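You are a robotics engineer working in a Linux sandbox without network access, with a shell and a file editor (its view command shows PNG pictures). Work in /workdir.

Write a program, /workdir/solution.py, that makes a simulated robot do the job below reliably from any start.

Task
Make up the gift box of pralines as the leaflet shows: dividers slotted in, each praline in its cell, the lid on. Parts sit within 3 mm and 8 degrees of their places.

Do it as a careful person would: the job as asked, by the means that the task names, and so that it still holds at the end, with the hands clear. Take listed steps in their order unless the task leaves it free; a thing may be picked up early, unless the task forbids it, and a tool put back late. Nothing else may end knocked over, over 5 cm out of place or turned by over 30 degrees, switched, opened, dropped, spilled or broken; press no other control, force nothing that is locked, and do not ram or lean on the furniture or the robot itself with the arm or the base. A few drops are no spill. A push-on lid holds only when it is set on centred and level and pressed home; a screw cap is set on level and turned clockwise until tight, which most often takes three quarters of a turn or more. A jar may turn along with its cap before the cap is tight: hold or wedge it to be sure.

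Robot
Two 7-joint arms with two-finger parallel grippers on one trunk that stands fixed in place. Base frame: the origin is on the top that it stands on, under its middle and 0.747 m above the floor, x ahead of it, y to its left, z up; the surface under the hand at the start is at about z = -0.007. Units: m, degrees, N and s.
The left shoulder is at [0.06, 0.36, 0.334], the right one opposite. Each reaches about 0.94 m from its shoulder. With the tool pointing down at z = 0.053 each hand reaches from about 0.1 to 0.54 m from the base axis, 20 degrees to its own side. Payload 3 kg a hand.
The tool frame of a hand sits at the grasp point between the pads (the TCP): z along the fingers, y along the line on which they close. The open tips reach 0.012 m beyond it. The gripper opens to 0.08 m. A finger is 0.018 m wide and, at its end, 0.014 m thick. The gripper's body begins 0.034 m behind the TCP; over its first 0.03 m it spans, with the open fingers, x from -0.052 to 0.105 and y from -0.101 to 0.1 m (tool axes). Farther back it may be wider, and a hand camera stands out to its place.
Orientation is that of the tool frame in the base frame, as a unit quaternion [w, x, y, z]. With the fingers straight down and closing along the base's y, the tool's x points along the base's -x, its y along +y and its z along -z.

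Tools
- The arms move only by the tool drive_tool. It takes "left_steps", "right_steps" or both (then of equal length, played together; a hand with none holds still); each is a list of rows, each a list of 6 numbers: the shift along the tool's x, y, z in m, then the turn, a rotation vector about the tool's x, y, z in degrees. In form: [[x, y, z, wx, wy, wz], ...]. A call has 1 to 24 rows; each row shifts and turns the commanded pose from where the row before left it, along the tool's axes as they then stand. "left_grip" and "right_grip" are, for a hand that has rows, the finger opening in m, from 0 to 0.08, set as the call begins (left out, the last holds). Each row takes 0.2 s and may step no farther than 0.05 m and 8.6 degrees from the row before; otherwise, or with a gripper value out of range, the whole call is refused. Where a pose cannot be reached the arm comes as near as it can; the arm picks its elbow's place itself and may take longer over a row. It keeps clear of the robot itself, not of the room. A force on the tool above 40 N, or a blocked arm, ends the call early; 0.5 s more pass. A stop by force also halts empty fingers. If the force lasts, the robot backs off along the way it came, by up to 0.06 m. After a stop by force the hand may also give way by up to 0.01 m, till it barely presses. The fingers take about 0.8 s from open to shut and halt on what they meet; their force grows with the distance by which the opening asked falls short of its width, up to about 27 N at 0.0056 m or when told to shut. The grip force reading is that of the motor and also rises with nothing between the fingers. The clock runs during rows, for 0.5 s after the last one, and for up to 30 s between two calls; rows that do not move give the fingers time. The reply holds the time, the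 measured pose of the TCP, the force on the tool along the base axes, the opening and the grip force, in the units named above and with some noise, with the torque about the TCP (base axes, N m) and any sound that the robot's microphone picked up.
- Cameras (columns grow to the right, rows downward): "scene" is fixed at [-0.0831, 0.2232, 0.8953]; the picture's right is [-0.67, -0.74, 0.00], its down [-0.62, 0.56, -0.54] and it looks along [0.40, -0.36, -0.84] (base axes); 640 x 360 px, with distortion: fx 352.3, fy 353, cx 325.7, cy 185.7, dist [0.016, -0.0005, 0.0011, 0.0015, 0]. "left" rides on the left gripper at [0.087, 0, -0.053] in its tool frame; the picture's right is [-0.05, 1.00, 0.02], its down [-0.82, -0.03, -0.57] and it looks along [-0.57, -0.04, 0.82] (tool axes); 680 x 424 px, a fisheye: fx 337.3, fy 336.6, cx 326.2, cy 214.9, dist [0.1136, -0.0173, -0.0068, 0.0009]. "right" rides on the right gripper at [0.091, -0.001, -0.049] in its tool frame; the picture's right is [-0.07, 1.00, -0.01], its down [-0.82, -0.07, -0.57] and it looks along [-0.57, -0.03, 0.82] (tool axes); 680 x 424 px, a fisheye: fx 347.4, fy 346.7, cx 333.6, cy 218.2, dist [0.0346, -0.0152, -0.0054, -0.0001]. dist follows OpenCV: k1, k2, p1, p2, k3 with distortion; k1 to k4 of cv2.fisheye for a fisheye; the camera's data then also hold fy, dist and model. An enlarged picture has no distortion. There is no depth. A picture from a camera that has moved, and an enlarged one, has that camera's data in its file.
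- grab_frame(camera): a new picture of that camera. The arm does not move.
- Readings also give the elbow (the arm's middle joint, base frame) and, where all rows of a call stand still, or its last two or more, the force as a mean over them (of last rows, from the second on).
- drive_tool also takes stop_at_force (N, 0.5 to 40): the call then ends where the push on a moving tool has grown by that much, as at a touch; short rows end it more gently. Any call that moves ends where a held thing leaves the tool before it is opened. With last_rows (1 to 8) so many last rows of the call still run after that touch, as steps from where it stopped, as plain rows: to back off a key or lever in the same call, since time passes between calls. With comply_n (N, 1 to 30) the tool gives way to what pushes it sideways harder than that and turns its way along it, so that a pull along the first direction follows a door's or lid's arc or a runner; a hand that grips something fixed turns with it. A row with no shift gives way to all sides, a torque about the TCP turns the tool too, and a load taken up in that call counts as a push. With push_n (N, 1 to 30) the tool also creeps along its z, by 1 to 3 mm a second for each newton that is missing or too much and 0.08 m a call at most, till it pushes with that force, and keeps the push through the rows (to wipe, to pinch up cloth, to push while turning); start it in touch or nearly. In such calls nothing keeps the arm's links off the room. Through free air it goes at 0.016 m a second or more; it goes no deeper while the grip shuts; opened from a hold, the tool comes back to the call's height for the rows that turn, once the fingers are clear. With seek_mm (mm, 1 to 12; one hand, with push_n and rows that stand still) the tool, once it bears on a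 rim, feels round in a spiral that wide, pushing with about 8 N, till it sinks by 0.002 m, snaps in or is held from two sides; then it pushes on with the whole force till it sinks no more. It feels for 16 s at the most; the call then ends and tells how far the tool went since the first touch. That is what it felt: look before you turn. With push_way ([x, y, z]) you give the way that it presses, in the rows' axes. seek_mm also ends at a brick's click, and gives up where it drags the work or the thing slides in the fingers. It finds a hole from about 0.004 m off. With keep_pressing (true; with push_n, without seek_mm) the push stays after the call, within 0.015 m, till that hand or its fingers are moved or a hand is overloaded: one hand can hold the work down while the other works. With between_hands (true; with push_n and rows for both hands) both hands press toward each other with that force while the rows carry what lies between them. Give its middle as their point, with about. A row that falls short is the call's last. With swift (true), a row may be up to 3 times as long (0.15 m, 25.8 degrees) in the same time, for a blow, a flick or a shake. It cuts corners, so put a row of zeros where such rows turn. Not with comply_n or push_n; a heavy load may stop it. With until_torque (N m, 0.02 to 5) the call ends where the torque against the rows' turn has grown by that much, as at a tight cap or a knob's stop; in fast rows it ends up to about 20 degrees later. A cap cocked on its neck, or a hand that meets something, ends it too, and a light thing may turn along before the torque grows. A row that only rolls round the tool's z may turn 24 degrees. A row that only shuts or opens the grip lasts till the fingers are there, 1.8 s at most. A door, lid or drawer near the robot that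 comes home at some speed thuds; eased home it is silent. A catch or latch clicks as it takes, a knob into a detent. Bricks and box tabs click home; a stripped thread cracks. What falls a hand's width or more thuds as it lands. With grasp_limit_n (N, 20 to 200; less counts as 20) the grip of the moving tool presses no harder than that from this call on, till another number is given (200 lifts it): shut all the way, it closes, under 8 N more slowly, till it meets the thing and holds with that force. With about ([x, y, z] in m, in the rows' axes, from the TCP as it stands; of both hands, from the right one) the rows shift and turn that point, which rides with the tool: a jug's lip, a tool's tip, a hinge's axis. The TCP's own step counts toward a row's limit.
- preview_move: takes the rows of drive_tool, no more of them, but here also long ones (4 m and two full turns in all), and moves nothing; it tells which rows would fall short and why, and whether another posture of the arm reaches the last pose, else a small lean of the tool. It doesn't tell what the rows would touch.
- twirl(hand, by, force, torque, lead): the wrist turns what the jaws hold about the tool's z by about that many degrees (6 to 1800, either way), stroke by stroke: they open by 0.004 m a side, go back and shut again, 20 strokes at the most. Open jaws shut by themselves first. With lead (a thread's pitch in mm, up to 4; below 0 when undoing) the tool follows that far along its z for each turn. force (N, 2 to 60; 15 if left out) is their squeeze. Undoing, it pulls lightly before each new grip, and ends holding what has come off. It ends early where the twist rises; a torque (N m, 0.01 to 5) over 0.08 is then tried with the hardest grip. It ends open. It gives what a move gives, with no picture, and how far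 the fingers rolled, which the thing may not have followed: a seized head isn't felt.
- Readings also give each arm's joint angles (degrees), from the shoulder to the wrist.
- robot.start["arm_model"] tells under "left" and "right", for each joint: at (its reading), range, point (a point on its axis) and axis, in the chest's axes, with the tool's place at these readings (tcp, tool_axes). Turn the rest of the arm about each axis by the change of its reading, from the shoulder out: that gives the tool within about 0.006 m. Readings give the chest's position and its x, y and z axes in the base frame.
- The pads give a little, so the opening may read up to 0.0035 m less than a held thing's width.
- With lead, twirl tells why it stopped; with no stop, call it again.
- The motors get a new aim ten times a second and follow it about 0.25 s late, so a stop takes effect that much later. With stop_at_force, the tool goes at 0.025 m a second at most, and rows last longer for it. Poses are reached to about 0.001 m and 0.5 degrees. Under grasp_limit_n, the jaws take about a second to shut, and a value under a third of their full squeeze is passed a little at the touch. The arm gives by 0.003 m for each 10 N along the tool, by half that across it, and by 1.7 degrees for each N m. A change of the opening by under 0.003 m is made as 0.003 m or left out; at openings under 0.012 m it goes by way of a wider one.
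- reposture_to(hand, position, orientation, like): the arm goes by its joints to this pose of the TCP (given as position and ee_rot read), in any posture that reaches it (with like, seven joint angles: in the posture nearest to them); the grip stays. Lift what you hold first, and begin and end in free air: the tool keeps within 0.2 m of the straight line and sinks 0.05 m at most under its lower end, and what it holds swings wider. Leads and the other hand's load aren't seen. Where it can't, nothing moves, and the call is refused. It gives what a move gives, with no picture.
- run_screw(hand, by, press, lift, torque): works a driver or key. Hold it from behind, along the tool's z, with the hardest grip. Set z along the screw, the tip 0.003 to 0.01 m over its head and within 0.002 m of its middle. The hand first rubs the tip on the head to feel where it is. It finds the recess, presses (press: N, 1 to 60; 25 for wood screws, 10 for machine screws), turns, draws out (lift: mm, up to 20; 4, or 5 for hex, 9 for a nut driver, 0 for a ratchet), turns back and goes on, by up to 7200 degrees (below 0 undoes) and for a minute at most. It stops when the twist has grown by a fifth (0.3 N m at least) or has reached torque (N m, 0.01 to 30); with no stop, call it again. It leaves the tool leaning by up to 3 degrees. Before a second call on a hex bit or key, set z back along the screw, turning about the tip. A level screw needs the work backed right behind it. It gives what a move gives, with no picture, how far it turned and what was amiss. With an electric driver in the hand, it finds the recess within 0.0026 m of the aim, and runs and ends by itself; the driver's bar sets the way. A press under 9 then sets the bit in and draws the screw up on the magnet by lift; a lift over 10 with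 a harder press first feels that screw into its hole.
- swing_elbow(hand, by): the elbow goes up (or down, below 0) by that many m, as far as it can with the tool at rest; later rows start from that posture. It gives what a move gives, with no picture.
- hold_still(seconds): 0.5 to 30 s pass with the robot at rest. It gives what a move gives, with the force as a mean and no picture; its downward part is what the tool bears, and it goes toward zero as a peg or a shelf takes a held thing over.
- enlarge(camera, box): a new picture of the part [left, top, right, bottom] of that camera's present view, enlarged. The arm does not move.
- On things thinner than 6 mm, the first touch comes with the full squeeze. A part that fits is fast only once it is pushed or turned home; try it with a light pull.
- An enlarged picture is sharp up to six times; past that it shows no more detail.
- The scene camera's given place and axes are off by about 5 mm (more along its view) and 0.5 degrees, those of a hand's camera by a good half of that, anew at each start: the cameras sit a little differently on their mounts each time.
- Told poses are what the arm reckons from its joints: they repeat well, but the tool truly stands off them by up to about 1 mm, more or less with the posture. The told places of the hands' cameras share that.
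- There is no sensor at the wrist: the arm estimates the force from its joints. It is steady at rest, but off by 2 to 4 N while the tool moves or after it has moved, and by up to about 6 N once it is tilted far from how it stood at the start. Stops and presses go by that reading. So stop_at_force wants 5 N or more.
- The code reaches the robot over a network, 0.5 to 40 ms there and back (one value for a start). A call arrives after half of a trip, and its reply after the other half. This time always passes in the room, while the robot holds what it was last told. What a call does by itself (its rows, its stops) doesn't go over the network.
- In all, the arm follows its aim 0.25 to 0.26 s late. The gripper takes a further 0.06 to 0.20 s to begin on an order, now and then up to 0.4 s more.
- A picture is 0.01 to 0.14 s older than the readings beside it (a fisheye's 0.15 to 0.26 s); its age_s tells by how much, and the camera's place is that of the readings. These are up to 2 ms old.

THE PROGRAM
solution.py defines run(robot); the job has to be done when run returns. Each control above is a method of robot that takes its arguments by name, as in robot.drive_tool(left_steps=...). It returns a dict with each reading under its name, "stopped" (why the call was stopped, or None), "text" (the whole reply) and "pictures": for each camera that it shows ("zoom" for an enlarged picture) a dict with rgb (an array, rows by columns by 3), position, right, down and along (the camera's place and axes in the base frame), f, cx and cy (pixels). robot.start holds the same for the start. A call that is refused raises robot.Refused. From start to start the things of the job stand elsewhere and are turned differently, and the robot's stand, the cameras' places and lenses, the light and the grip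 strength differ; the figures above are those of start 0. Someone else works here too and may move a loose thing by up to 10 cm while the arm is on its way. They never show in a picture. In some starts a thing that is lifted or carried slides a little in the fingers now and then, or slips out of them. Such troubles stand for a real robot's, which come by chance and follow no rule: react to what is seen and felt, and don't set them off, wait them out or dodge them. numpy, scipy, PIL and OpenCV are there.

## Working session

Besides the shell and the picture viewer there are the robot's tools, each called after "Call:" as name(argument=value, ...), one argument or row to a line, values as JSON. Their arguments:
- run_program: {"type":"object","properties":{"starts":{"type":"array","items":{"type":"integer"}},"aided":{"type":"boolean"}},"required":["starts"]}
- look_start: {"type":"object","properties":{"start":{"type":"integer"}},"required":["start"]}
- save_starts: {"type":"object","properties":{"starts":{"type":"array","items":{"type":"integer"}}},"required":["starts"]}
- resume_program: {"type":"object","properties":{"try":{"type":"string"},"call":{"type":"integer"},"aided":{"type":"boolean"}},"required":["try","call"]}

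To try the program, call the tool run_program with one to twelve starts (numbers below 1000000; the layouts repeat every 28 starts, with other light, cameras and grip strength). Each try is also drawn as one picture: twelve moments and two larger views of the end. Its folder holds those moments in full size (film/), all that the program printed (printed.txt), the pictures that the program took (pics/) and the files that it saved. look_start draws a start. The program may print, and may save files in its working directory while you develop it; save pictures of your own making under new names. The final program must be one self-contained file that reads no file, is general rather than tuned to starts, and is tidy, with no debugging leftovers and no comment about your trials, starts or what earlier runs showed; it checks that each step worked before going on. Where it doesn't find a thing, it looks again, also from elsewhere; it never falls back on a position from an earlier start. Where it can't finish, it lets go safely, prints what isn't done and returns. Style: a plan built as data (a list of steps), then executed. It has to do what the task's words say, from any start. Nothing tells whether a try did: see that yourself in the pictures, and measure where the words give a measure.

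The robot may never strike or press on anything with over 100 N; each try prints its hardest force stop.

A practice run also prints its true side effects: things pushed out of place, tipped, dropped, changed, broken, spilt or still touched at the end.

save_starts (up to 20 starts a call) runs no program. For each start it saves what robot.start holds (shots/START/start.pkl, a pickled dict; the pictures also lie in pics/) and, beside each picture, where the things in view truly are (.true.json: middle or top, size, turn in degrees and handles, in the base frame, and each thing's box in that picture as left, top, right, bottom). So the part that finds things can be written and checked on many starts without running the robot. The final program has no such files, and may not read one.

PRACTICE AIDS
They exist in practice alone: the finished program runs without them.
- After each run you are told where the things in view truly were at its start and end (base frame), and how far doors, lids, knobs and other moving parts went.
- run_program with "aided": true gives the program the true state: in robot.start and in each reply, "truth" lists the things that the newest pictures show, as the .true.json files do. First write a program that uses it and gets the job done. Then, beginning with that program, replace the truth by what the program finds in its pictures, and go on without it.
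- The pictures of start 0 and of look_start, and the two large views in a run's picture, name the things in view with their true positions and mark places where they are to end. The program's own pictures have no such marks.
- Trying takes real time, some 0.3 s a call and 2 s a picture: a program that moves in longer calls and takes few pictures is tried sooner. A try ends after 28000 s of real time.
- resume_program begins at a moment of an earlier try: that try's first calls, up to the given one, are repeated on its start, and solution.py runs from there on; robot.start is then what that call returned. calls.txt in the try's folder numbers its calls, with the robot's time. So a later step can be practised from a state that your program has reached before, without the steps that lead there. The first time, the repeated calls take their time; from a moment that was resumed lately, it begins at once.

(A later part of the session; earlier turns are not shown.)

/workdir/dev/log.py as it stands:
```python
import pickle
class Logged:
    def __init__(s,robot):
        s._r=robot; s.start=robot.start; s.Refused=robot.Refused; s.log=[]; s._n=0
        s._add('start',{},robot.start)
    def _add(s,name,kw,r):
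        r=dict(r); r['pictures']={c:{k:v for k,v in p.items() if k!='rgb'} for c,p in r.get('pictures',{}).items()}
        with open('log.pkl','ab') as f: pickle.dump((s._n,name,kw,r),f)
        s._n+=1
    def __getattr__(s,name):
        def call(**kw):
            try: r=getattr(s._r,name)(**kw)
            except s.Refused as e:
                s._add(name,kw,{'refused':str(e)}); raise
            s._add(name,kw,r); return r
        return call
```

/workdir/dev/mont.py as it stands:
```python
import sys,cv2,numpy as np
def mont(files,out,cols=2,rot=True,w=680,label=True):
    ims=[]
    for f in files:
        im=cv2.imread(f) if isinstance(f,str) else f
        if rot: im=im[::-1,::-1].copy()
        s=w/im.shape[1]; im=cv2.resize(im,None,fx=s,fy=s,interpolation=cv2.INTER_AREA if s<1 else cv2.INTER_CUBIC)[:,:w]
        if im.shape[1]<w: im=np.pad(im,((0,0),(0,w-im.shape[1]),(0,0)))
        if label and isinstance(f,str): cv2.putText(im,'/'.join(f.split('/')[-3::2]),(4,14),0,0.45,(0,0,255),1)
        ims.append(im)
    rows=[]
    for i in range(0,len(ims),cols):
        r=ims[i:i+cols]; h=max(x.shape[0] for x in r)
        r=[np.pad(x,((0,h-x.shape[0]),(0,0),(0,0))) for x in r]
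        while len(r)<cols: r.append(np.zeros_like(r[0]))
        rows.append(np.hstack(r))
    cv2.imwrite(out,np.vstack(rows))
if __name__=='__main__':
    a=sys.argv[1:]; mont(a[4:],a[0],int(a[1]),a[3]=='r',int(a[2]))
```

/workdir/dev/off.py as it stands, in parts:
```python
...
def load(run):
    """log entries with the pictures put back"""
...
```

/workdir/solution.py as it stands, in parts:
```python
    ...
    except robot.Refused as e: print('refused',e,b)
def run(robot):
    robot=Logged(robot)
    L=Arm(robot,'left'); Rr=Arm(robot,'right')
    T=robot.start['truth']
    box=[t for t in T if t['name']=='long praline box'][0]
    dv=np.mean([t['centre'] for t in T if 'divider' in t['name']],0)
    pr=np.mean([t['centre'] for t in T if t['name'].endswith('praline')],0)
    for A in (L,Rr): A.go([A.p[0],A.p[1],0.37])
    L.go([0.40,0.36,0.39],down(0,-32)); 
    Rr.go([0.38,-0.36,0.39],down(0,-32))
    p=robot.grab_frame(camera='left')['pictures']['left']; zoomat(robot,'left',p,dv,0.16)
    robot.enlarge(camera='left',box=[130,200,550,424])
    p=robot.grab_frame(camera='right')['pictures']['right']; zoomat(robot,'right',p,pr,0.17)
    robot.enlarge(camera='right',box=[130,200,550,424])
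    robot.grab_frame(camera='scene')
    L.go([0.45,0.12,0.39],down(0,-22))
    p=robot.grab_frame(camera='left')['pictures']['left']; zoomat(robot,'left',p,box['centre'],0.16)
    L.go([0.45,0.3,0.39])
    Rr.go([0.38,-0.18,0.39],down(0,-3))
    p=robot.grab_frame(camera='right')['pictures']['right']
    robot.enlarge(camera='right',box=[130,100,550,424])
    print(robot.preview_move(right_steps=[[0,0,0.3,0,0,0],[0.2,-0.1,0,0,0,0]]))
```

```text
t by 0.119 m and 0.0 degrees; no clear posture reaches the last pose from here)', 'truth': [{'name': 'long praline box', 'centre': [0.209, -0.135, 0.0], 'size': [0.266, 0.104, 0.017], 'yaw': 39.0, 'tilt': 0, 'foot_top_z': [-0.008, 0.009]}, {'name': 'long gold divider', 'centre': [0.282, 0.173, 0.006], 'size': [0.25, 0.003, 0.014], 'yaw': -69.0, 'tilt': 0, 'foot_top_z': [-0.001, 0.013]}, {'name': 'short gold divider', 'centre': [0.187, 0.22, 0.006], 'size': [0.003, 0.088, 0.014], 'yaw': -69.0, 'tilt': 0, 'foot_top_z': [-0.001, 0.013]}, {'name': 'short gold divider', 'centre': [0.201, 0.184, 0.006], 'size': [0.003, 0.088, 0.014], 'yaw': -69.0, 'tilt': 0, 'foot_top_z': [-0.001, 0.013]}, {'name': 'short gold divider', 'centre': [0.214, 0.147, 0.006], 'size': [0.003, 0.088, 0.014], 'yaw': -69.0, 'tilt': 0, 'foot_top_z': [-0.001, 0.013]}, {'name': 'short gold divider', 'centre': [0.228, 0.111, 0.006], 'size': [0.003, 0.088, 0.014], 'yaw': -69.0, 'tilt': 0, 'foot_top_z': [-0.001, 0.013]}, {'name': 'short gold divider', 'centre': [0.242, 0.075, 0.006], 'size': [0.003, 0.088, 0.014], 'yaw': -69.0, 'tilt': 0, 'foot_top_z': [-0.001, 0.013]}, {'name': 'dark praline', 'centre': [0.219, -0.329, 0.008], 'size': [0.028, 0.028, 0.026], 'yaw': -5.0, 'tilt': 0, 'foot_top_z': [-0.005, 0.022]}, {'name': 'white praline', 'centre': [0.216, -0.489, 0.008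], 'size': [0.028, 0.028, 0.026], 'yaw': -84.0, 'tilt': 0, 'foot_top_z': [-0.005, 0.022]}, {'name': 'cherry praline', 'centre': [0.273, -0.407, 0.008], 'size': [0.028, 0.028, 0.026], 'yaw': 158.0, 'tilt': 0, 'foot_top_z': [-0.005, 0.022]}, {'name': 'pistachio praline', 'centre': [0.335, -0.492, 0.008], 'size': [0.028, 0.028, 0.026], 'yaw': 21.0, 'tilt': 0, 'foot_top_z': [-0.005, 0.022]}, {'name': 'milk praline', 'centre': [0.32, -0.297, 0.008], 'size': [0.028, 0.028, 0.026], 'yaw': -148.0, 'tilt': 0, 'foot_top_z': [-0.005, 0.022]}, {'name': 'orange praline', 'centre': [0.293, -0.474, 0.008], 'size': [0.028, 0.028, 0.026], 'yaw': -157.0, 'tilt': 0, 'foot_top_z': [-0.005, 0.022]}, {'name': 'dark praline', 'centre': [0.347, -0.369, 0.008], 'size': [0.028, 0.028, 0.026], 'yaw': -5.0, 'tilt': 0, 'foot_top_z': [-0.005, 0.022]}, {'name': 'white praline', 'centre': [0.221, -0.428, 0.008], 'size': [0.028, 0.028, 0.026], 'yaw': 143.0, 'tilt': 0, 'foot_top_z': [-0.005, 0.022]}, {'name': 'cherry praline', 'centre': [0.221, -0.373, 0.008], 'size': [0.028, 0.028, 0.026], 'yaw': 149.0, 'tilt': 0, 'foot_top_z': [-0.005, 0.022]}], 'pictures': {}}

start 119: the program ran to its end; ended at 13 s after 19 calls; force stops 0; side effects: none; picture: runs/006_start119/film.png
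truly, at the start (base frame, m): long praline box middle [0.28, -0.081, 0.003], turned 157.0 degrees; long gold divider middle [0.324, 0.149, 0.009], turned -91.0 degrees; short gold divider middle [0.253, 0.226, 0.009], turned -91.0 degrees; short gold divider middle [0.252, 0.188, 0.009], turned -91.0 degrees; short gold divider middle [0.252, 0.15, 0.009], turned -91.0 degrees; short gold divider middle [0.251, 0.112, 0.009], turned -91.0 degrees; short gold divider middle [0.251, 0.073, 0.009], turned -91.0 degrees; dark praline middle [0.318, -0.54, 0.012], turned 168.0 degrees; white praline middle [0.418, -0.506, 0.012], turned -13.0 degrees; cherry praline middle [0.331, -0.386, 0.012], turned -98.0 degrees; pistachio praline middle [0.404, -0.372, 0.012], turned 60.0 degrees; milk praline middle [0.302, -0.34, 0.012], turned -104.0 degrees; orange praline middle [0.246, -0.353, 0.012], turned -125.0 degrees; dark praline middle [0.36, -0.309, 0.012], turned 20.0 degrees; white praline middle [0.347, -0.434, 0.012], turned 7.0 degrees; cherry praline middle [0.392, -0.433, 0.012], turned 53.0 degrees
truly, at the end (base frame, m): long praline box middle [0.28, -0.081, 0.003], turned 157.0 degrees; long gold divider middle [0.324, 0.149, 0.009], turned -91.0 degrees; short gold divider middle [0.253, 0.226, 0.009], turned -91.0 degrees; short gold divider middle [0.252, 0.188, 0.009], turned -91.0 degrees; short gold divider middle [0.252, 0.15, 0.009], turned -91.0 degrees; short gold divider middle [0.251, 0.112, 0.009], turned -91.0 degrees; short gold divider middle [0.251, 0.073, 0.009], turned -91.0 degrees; dark praline middle [0.318, -0.54, 0.012], turned 168.0 degrees; white praline middle [0.418, -0.506, 0.012], turned -13.0 degrees; cherry praline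 middle [0.331, -0.386, 0.012], turned -98.0 degrees; pistachio praline middle [0.404, -0.372, 0.012], turned 60.0 degrees; milk praline middle [0.302, -0.34, 0.012], turned -104.0 degrees; orange praline middle [0.246, -0.353, 0.012], turned -125.0 degrees; dark praline middle [0.36, -0.309, 0.012], turned 20.0 degrees; white praline middle [0.347, -0.434, 0.012], turned 7.0 degrees; cherry praline middle [0.392, -0.433, 0.012], turned 53.0 degrees
); short by 0.119 m and 0.0 degrees; no clear posture reaches the last pose from here)', 'truth': [{'name': 'long praline box', 'centre': [0.28, -0.081, 0.003], 'size': [0.263, 0.102, 0.017], 'yaw': 157.0, 'tilt': 0, 'foot_top_z': [-0.005, 0.012]}, {'name': 'long gold divider', 'centre': [0.324, 0.149, 0.009], 'size': [0.247, 0.003, 0.013], 'yaw': -91.0, 'tilt': 0, 'foot_top_z': [0.002, 0.016]}, {'name': 'short gold divider', 'centre': [0.253, 0.226, 0.009], 'size': [0.003, 0.087, 0.013], 'yaw': -91.0, 'tilt': 0, 'foot_top_z': [0.002, 0.016]}, {'name': 'short gold divider', 'centre': [0.252, 0.188, 0.009], 'size': [0.003, 0.087, 0.013], 'yaw': -91.0, 'tilt': 0, 'foot_top_z': [0.002, 0.016]}, {'name': 'short gold divider', 'centre': [0.252, 0.15, 0.009], 'size': [0.003, 0.087, 0.013], 'yaw': -91.0, 'tilt': 0, 'foot_top_z': [0.002, 0.016]}, {'name': 'short gold divider', 'centre': [0.251, 0.112, 0.009], 'size': [0.003, 0.087, 0.013], 'yaw': -91.0, 'tilt': 0, 'foot_top_z': [0.002, 0.016]}, {'name': 'short gold divider', 'centre': [0.251, 0.073, 0.009], 'size': [0.003, 0.087, 0.013], 'yaw': -91.0, 'tilt': 0, 'foot_top_z': [0.002, 0.016]}, {'name': 'dark praline', 'centre': [0.318, -0.54, 0.012], 'size': [0.028, 0.028, 0.026], 'yaw': 168.0, 'tilt': 0, 'foot_top_z': [-0.001, 0.025]}, {'name': 'white praline', 'centre': [0.418, -0.506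, 0.012], 'size': [0.028, 0.028, 0.026], 'yaw': -13.0, 'tilt': 0, 'foot_top_z': [-0.001, 0.025]}, {'name': 'cherry praline', 'centre': [0.331, -0.386, 0.012], 'size': [0.028, 0.028, 0.026], 'yaw': -98.0, 'tilt': 0, 'foot_top_z': [-0.001, 0.025]}, {'name': 'pistachio praline', 'centre': [0.404, -0.372, 0.012], 'size': [0.028, 0.028, 0.026], 'yaw': 60.0, 'tilt': 0, 'foot_top_z': [-0.001, 0.025]}, {'name': 'milk praline', 'centre': [0.302, -0.34, 0.012], 'size': [0.028, 0.028, 0.026], 'yaw': -104.0, 'tilt': 0, 'foot_top_z': [-0.001, 0.025]}, {'name': 'orange praline', 'centre': [0.246, -0.353, 0.012], 'size': [0.028, 0.028, 0.026], 'yaw': -125.0, 'tilt': 0, 'foot_top_z': [-0.001, 0.025]}, {'name': 'dark praline', 'centre': [0.36, -0.309, 0.012], 'size': [0.028, 0.028, 0.026], 'yaw': 20.0, 'tilt': 0, 'foot_top_z': [-0.001, 0.025]}, {'name': 'white praline', 'centre': [0.347, -0.434, 0.012], 'size': [0.028, 0.028, 0.026], 'yaw': 7.0, 'tilt': 0, 'foot_top_z': [-0.001, 0.025]}, {'name': 'cherry praline', 'centre': [0.392, -0.433, 0.012], 'size': [0.028, 0.028, 0.026], 'yaw': 53.0, 'tilt': 0, 'foot_top_z': [-0.001, 0.025]}], 'pictures': {}}

start 120: the program ran to its end; ended at 11 s after 19 calls; force stops 0; side effects: none; picture: runs/006_start120/film.png
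truly, at the start (base frame, m): long praline box middle [0.174, 0.151, 0.001], turned -10.0 degrees; long gold divider middle [0.319, 0.376, 0.006], turned -90.0 degrees; short gold divider middle [0.246, 0.455, 0.006], turned -90.0 degrees; short gold divider middle [0.246, 0.416, 0.006], turned -90.0 degrees; short gold divider middle [0.246, 0.377, 0.006], turned -90.0 degrees; short gold divider middle [0.245, 0.338, 0.006], turned -90.0 degrees; short gold divider middle [0.245, 0.298, 0.006], turned -90.0 degrees; dark praline middle [0.35, -0.006, 0.009], turned 7.0 degrees; white praline middle [0.332, -0.197, 0.009], turned -11.0 degrees; cherry praline middle [0.399, -0.176, 0.009], turned -3.0 degrees; pistachio praline middle [0.375, -0.05, 0.009], turned 59.0 degrees; milk praline middle [0.287, -0.184, 0.009], turned -119.0 degrees; orange praline middle [0.241, -0.016, 0.009], turned 39.0 degrees; dark praline middle [0.385, -0.096, 0.009], turned -79.0 degrees; white praline middle [0.299, 0.008, 0.009], turned 145.0 degrees; cherry praline middle [0.261, -0.094, 0.009], turned 142.0 degrees
truly, at the end (base frame, m): long praline box middle [0.174, 0.151, 0.001], turned -10.0 degrees; long gold divider middle [0.319, 0.376, 0.006], turned -90.0 degrees; short gold divider middle [0.246, 0.455, 0.006], turned -90.0 degrees; short gold divider middle [0.246, 0.416, 0.006], turned -90.0 degrees; short gold divider middle [0.246, 0.377, 0.006], turned -90.0 degrees; short gold divider middle [0.245, 0.338, 0.006], turned -90.0 degrees; short gold divider middle [0.245, 0.298, 0.006], turned -90.0 degrees; dark praline middle [0.35, -0.006, 0.009], turned 7.0 degrees; white praline middle [0.332, -0.197, 0.009], turned -11.0 degrees; cherry praline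 middle [0.399, -0.176, 0.009], turned -3.0 degrees; pistachio praline middle [0.375, -0.05, 0.009], turned 59.0 degrees; milk praline middle [0.287, -0.184, 0.009], turned -119.0 degrees; orange praline middle [0.241, -0.016, 0.009], turned 39.0 degrees; dark praline middle [0.385, -0.096, 0.009], turned -79.0 degrees; white praline middle [0.299, 0.008, 0.009], turned 145.0 degrees; cherry praline middle [0.261, -0.094, 0.009], turned 142.0 degrees
short by 0.119 m and 0.0 degrees; no clear posture reaches the last pose from here)', 'truth': [{'name': 'long praline box', 'centre': [0.174, 0.151, 0.001], 'size': [0.269, 0.105, 0.018], 'yaw': -10.0, 'tilt': 0, 'foot_top_z': [-0.008, 0.009]}, {'name': 'long gold divider', 'centre': [0.319, 0.376, 0.006], 'size': [0.253, 0.003, 0.014], 'yaw': -90.0, 'tilt': 0, 'foot_top_z': [0.0, 0.013]}, {'name': 'short gold divider', 'centre': [0.246, 0.455, 0.006], 'size': [0.003, 0.089, 0.014], 'yaw': -90.0, 'tilt': 0, 'foot_top_z': [-0.001, 0.013]}, {'name': 'short gold divider', 'centre': [0.246, 0.416, 0.006], 'size': [0.003, 0.089, 0.014], 'yaw': -90.0, 'tilt': 0, 'foot_top_z': [-0.001, 0.013]}, {'name': 'short gold divider', 'centre': [0.246, 0.377, 0.006], 'size': [0.003, 0.089, 0.014], 'yaw': -90.0, 'tilt': 0, 'foot_top_z': [-0.001, 0.013]}, {'name': 'short gold divider', 'centre': [0.245, 0.338, 0.006], 'size': [0.003, 0.089, 0.014], 'yaw': -90.0, 'tilt': 0, 'foot_top_z': [-0.001, 0.013]}, {'name': 'short gold divider', 'centre': [0.245, 0.298, 0.006], 'size': [0.003, 0.089, 0.014], 'yaw': -90.0, 'tilt': 0, 'foot_top_z': [-0.001, 0.013]}, {'name': 'dark praline', 'centre': [0.35, -0.006, 0.009], 'size': [0.029, 0.029, 0.026], 'yaw': 7.0, 'tilt': 0, 'foot_top_z': [-0.004, 0.022]}, {'name': 'white praline', 'centre': [0.332, -0.197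, 0.009], 'size': [0.029, 0.029, 0.026], 'yaw': -11.0, 'tilt': 0, 'foot_top_z': [-0.004, 0.022]}, {'name': 'cherry praline', 'centre': [0.399, -0.176, 0.009], 'size': [0.029, 0.029, 0.026], 'yaw': -3.0, 'tilt': 0, 'foot_top_z': [-0.004, 0.022]}, {'name': 'pistachio praline', 'centre': [0.375, -0.05, 0.009], 'size': [0.029, 0.029, 0.026], 'yaw': 59.0, 'tilt': 0, 'foot_top_z': [-0.004, 0.022]}, {'name': 'milk praline', 'centre': [0.287, -0.184, 0.009], 'size': [0.029, 0.029, 0.026], 'yaw': -119.0, 'tilt': 0, 'foot_top_z': [-0.004, 0.022]}, {'name': 'orange praline', 'centre': [0.241, -0.016, 0.009], 'size': [0.029, 0.029, 0.026], 'yaw': 39.0, 'tilt': 0, 'foot_top_z': [-0.004, 0.022]}, {'name': 'dark praline', 'centre': [0.385, -0.096, 0.009], 'size': [0.029, 0.029, 0.026], 'yaw': -79.0, 'tilt': 0, 'foot_top_z': [-0.004, 0.022]}, {'name': 'white praline', 'centre': [0.299, 0.008, 0.009], 'size': [0.029, 0.029, 0.026], 'yaw': 145.0, 'tilt': 0, 'foot_top_z': [-0.004, 0.022]}, {'name': 'cherry praline', 'centre': [0.261, -0.094, 0.009], 'size': [0.029, 0.029, 0.026], 'yaw': 142.0, 'tilt': 0, 'foot_top_z': [-0.004, 0.022]}], 'pictures': {}}

start 121: the program ran to its end; ended at 12 s after 19 calls; force stops 0; side effects: none; picture: runs/006_start121/film.png
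truly, at the start (base frame, m): long praline box middle [0.282, 0.018, 0.002], turned -170.0 degrees; long gold divider middle [0.328, 0.24, 0.007], turned -84.0 degrees; short gold divider middle [0.249, 0.31, 0.007], turned -84.0 degrees; short gold divider middle [0.253, 0.272, 0.007], turned -84.0 degrees; short gold divider middle [0.256, 0.233, 0.007], turned -84.0 degrees; short gold divider middle [0.26, 0.195, 0.007], turned -84.0 degrees; short gold divider middle [0.264, 0.157, 0.007], turned -84.0 degrees; dark praline middle [0.234, -0.144, 0.01], turned 165.0 degrees; white praline middle [0.344, -0.272, 0.01], turned 165.0 degrees; cherry praline middle [0.245, -0.328, 0.01], turned -41.0 degrees; pistachio praline middle [0.343, -0.324, 0.01], turned -162.0 degrees; milk praline middle [0.288, -0.32, 0.01], turned 61.0 degrees; orange praline middle [0.242, -0.277, 0.01], turned 104.0 degrees; dark praline middle [0.335, -0.147, 0.01], turned 96.0 degrees; white praline middle [0.283, -0.256, 0.01], turned 32.0 degrees; cherry praline middle [0.321, -0.231, 0.01], turned 16.0 degrees
truly, at the end (base frame, m): long praline box middle [0.282, 0.018, 0.002], turned -170.0 degrees; long gold divider middle [0.328, 0.24, 0.007], turned -84.0 degrees; short gold divider middle [0.249, 0.31, 0.007], turned -84.0 degrees; short gold divider middle [0.253, 0.272, 0.007], turned -84.0 degrees; short gold divider middle [0.256, 0.233, 0.007], turned -84.0 degrees; short gold divider middle [0.26, 0.195, 0.007], turned -84.0 degrees; short gold divider middle [0.264, 0.157, 0.007], turned -84.0 degrees; dark praline middle [0.234, -0.144, 0.01], turned 165.0 degrees; white praline middle [0.344, -0.272, 0.01], turned 165.0 degrees; cherry praline middle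 [0.245, -0.328, 0.01], turned -41.0 degrees; pistachio praline middle [0.343, -0.324, 0.01], turned -162.0 degrees; milk praline middle [0.288, -0.32, 0.01], turned 61.0 degrees; orange praline middle [0.242, -0.277, 0.01], turned 104.0 degrees; dark praline middle [0.335, -0.147, 0.01], turned 96.0 degrees; white praline middle [0.283, -0.256, 0.01], turned 32.0 degrees; cherry praline middle [0.321, -0.231, 0.01], turned 16.0 degrees
 is at the shoulder); short by 0.118 m and 0.0 degrees; no clear posture reaches the last pose from here)', 'truth': [{'name': 'long praline box', 'centre': [0.282, 0.018, 0.002], 'size': [0.265, 0.103, 0.017], 'yaw': -170.0, 'tilt': 0, 'foot_top_z': [-0.007, 0.01]}, {'name': 'long gold divider', 'centre': [0.328, 0.24, 0.007], 'size': [0.249, 0.003, 0.013], 'yaw': -84.0, 'tilt': 0, 'foot_top_z': [0.001, 0.014]}, {'name': 'short gold divider', 'centre': [0.249, 0.31, 0.007], 'size': [0.003, 0.087, 0.013], 'yaw': -84.0, 'tilt': 0, 'foot_top_z': [0.0, 0.014]}, {'name': 'short gold divider', 'centre': [0.253, 0.272, 0.007], 'size': [0.003, 0.087, 0.013], 'yaw': -84.0, 'tilt': 0, 'foot_top_z': [0.0, 0.014]}, {'name': 'short gold divider', 'centre': [0.256, 0.233, 0.007], 'size': [0.003, 0.087, 0.013], 'yaw': -84.0, 'tilt': 0, 'foot_top_z': [0.0, 0.014]}, {'name': 'short gold divider', 'centre': [0.26, 0.195, 0.007], 'size': [0.003, 0.087, 0.013], 'yaw': -84.0, 'tilt': 0, 'foot_top_z': [0.0, 0.014]}, {'name': 'short gold divider', 'centre': [0.264, 0.157, 0.007], 'size': [0.003, 0.087, 0.013], 'yaw': -84.0, 'tilt': 0, 'foot_top_z': [0.0, 0.014]}, {'name': 'dark praline', 'centre': [0.234, -0.144, 0.01], 'size': [0.028, 0.028, 0.026], 'yaw': 165.0, 'tilt': 0, 'foot_top_z': [-0.003, 0.023]}, {'name': 'white praline', 'centre': [0.344, -0.272, 0.01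], 'size': [0.028, 0.028, 0.026], 'yaw': 165.0, 'tilt': 0, 'foot_top_z': [-0.003, 0.023]}, {'name': 'cherry praline', 'centre': [0.245, -0.328, 0.01], 'size': [0.028, 0.028, 0.026], 'yaw': -41.0, 'tilt': 0, 'foot_top_z': [-0.003, 0.023]}, {'name': 'pistachio praline', 'centre': [0.343, -0.324, 0.01], 'size': [0.028, 0.028, 0.026], 'yaw': -162.0, 'tilt': 0, 'foot_top_z': [-0.003, 0.023]}, {'name': 'milk praline', 'centre': [0.288, -0.32, 0.01], 'size': [0.028, 0.028, 0.026], 'yaw': 61.0, 'tilt': 0, 'foot_top_z': [-0.003, 0.023]}, {'name': 'orange praline', 'centre': [0.242, -0.277, 0.01], 'size': [0.028, 0.028, 0.026], 'yaw': 104.0, 'tilt': 0, 'foot_top_z': [-0.003, 0.023]}, {'name': 'dark praline', 'centre': [0.335, -0.147, 0.01], 'size': [0.028, 0.028, 0.026], 'yaw': 96.0, 'tilt': 0, 'foot_top_z': [-0.003, 0.023]}, {'name': 'white praline', 'centre': [0.283, -0.256, 0.01], 'size': [0.028, 0.028, 0.026], 'yaw': 32.0, 'tilt': 0, 'foot_top_z': [-0.003, 0.023]}, {'name': 'cherry praline', 'centre': [0.321, -0.231, 0.01], 'size': [0.028, 0.028, 0.026], 'yaw': 16.0, 'tilt': 0, 'foot_top_z': [-0.003, 0.023]}], 'pictures': {}}
```

```bash
ls /workdir/runs
```

```text
003_start0
005_start27
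006_start112
006_start113
006_start114
006_start115
006_start116
006_start117
006_start118
006_start119
006_start120
006_start121
```

```bash
cd /workdir; cp solution.py dev/survey_probe.py; sed -i '/preview_move/d' dev/survey_probe.py; ls runs/006_start112/pics/*.png | xargs -n1 basename | tr '\n' ' '; tail -1 runs/006_start112/printed.txt | cut -c1-500; grep -l "out of reach" runs/006*/printed.txt; python3 - <<'EOF'
import sys; sys.path.insert(0,'/workdir/dev')
from off import *; from mont import mont
A=[];B=[]
for r in sorted(glob.glob('runs/006_*')):
    L,P=load(r); f=[P[k]['file'] for k in sorted(P)]
    A.append(f[-1])
    if r[-3:] in ('112','114','118','120'): B+= [f[0],f[3],f[-2]]
mont(A,'v/a.png',5,True,380); mont(B,'v/b.png',3,True,560)
EOF
```

```text
000_left.png 000_right.png 000_scene.png 006_left.png 007_zoom.png 008_zoom.png 009_right.png 010_zoom.png 011_zoom.png 012_scene.png 014_left.png 015_zoom.png 019_right.png 020_zoom.png {'stopped': None, 'text': 'right hand would fall short: row 2 (row 2: joint 4 at its end (1 is at the shoulder); short by 0.118 m and 0.0 degrees; no clear posture reaches the last pose from here)', 'right hand would fall short': 'row 2 (row 2: joint 4 at its end (1 is at the shoulder); short by 0.118 m and 0.0 degrees; no clear posture reaches the last pose from here)', 'truth': [{'name': 'long praline box', 'centre': [0.217, -0.178, 0.001], 'size': [0.272, 0.106, 0.018], 'yaw': -150.0, 'tilt':
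```

View /workdir/v/a.png

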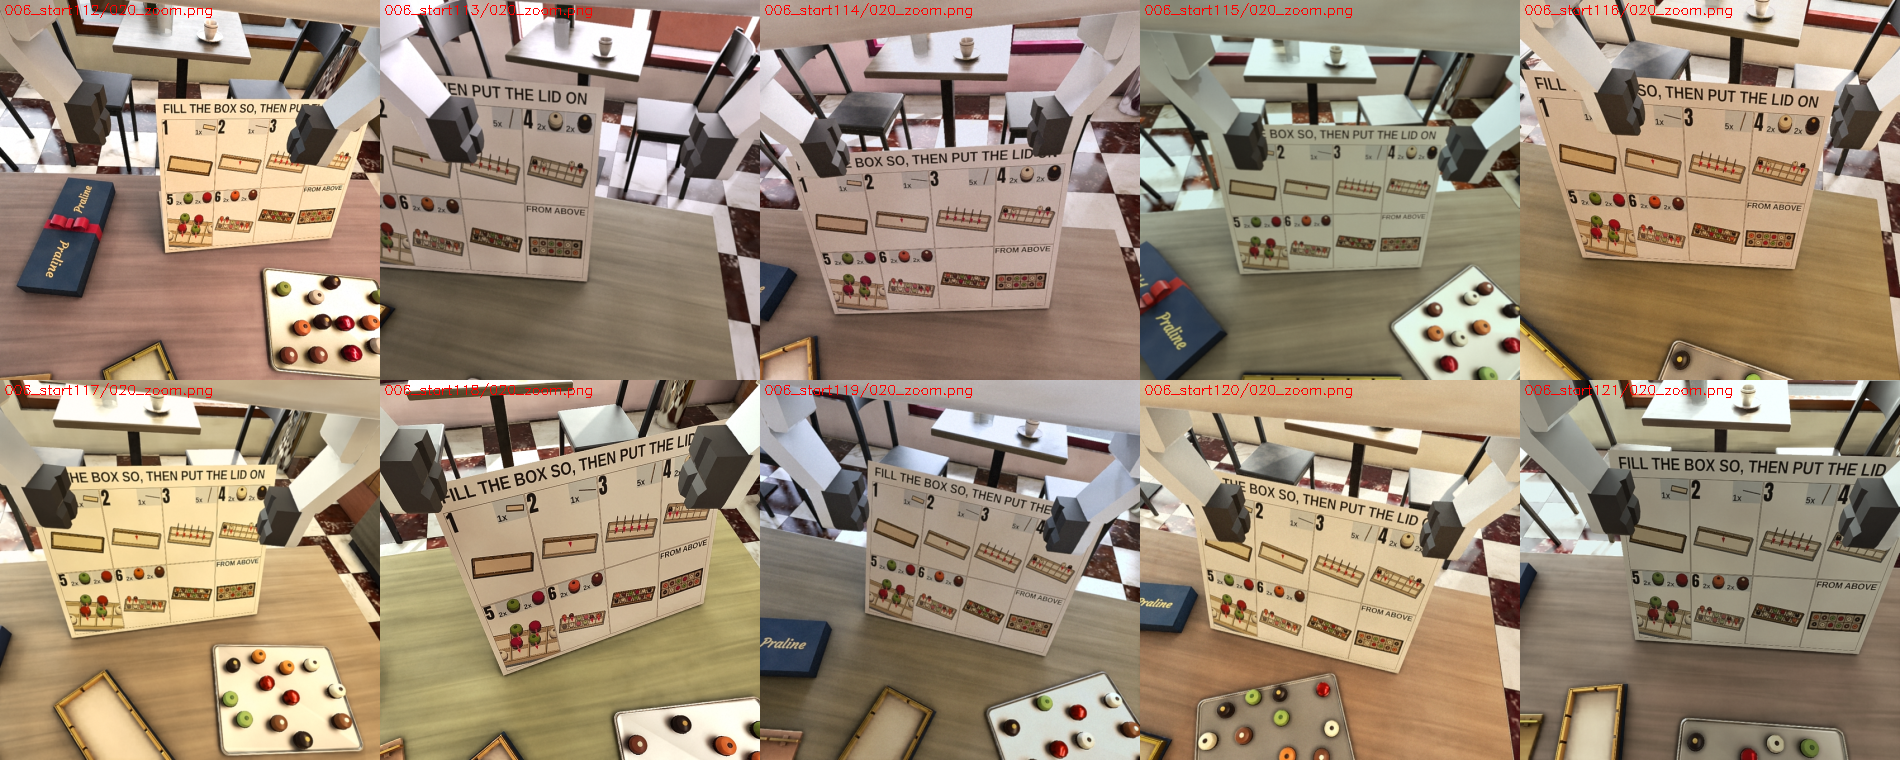

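View /workdir/v/b.png

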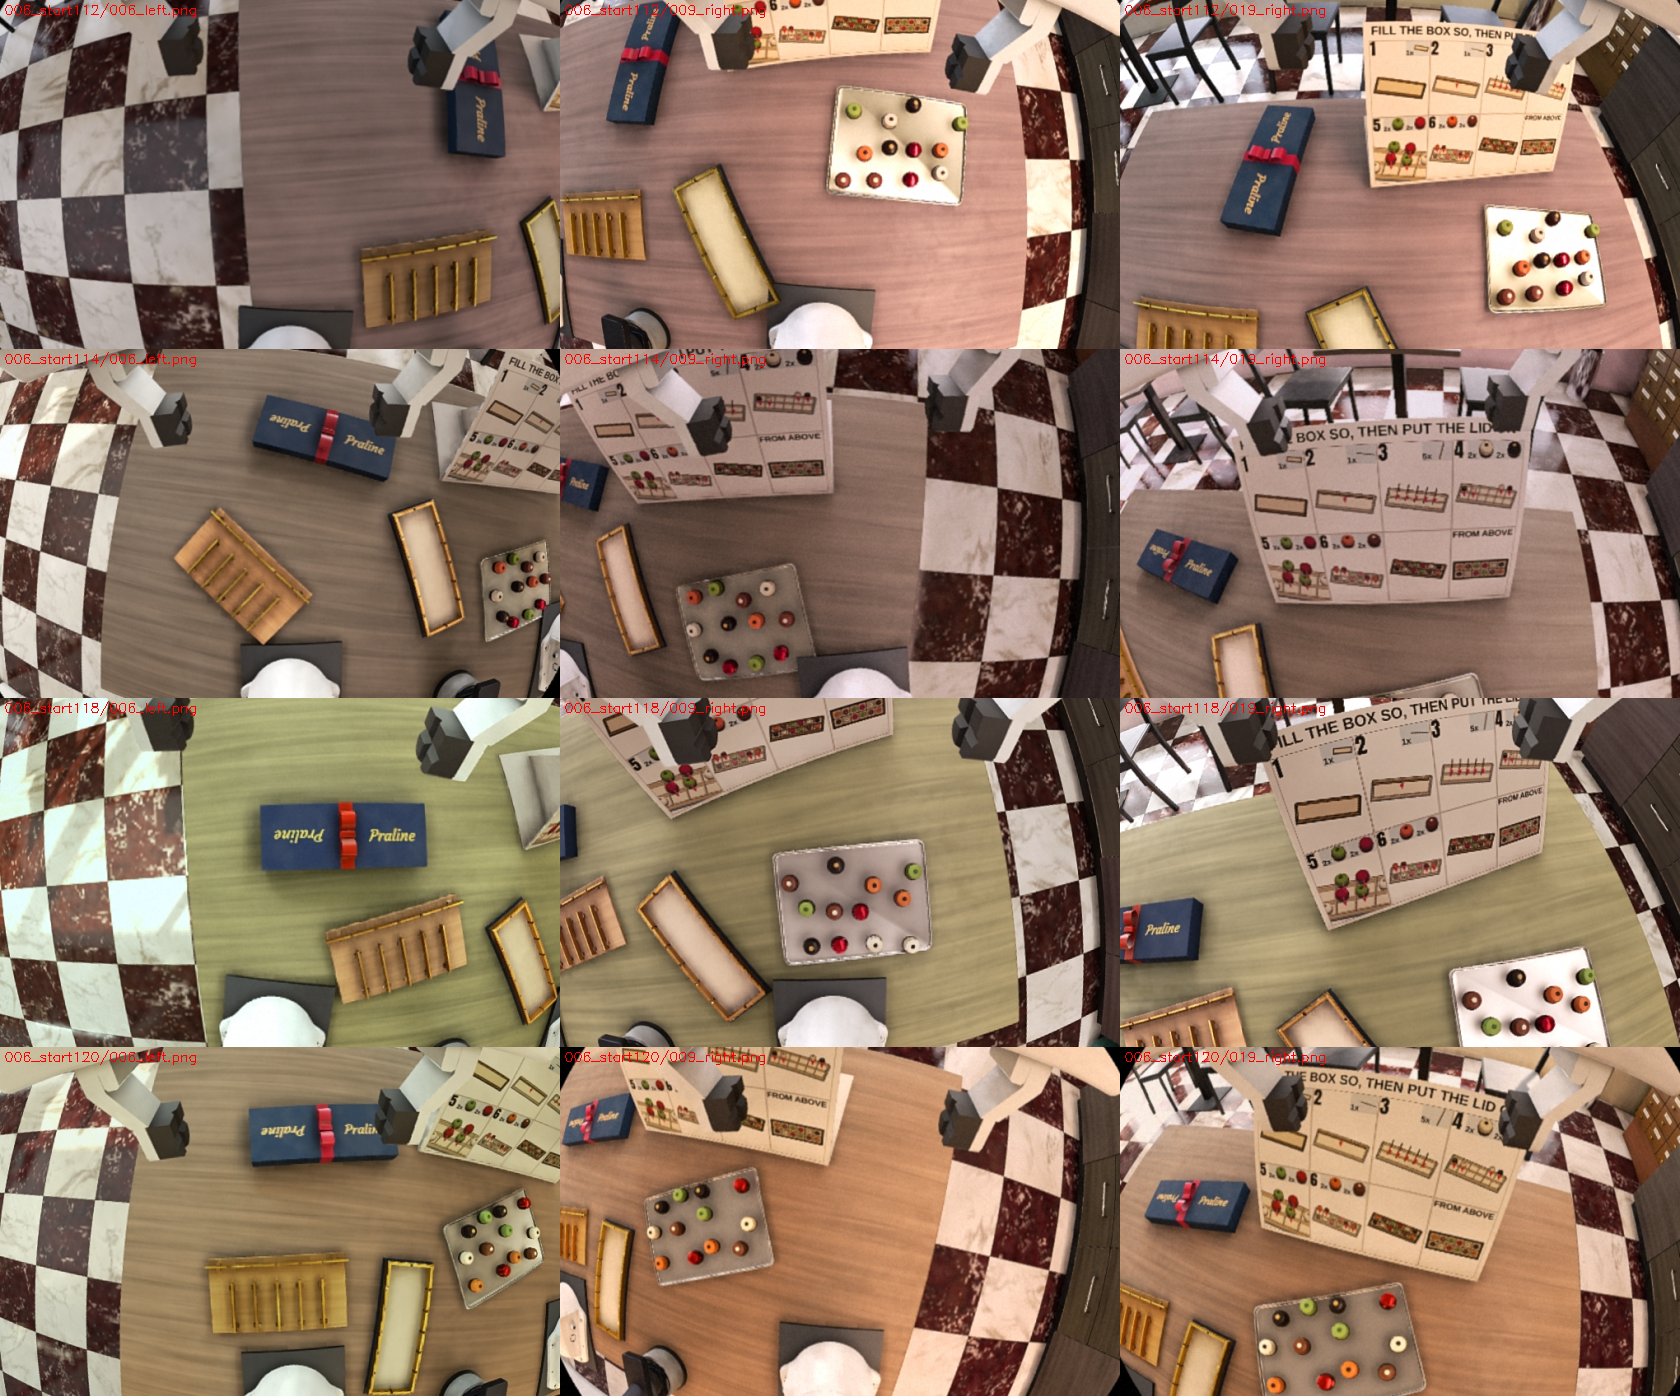

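```bash
cd /workdir
sed 's/^def run(robot):/def print(*a): open("dbg.txt","a").write(" ".join(map(str,a))+"\\n")\ndef run(robot):/' dev/survey_probe.py > solution.py
```

```text
(no output)
```

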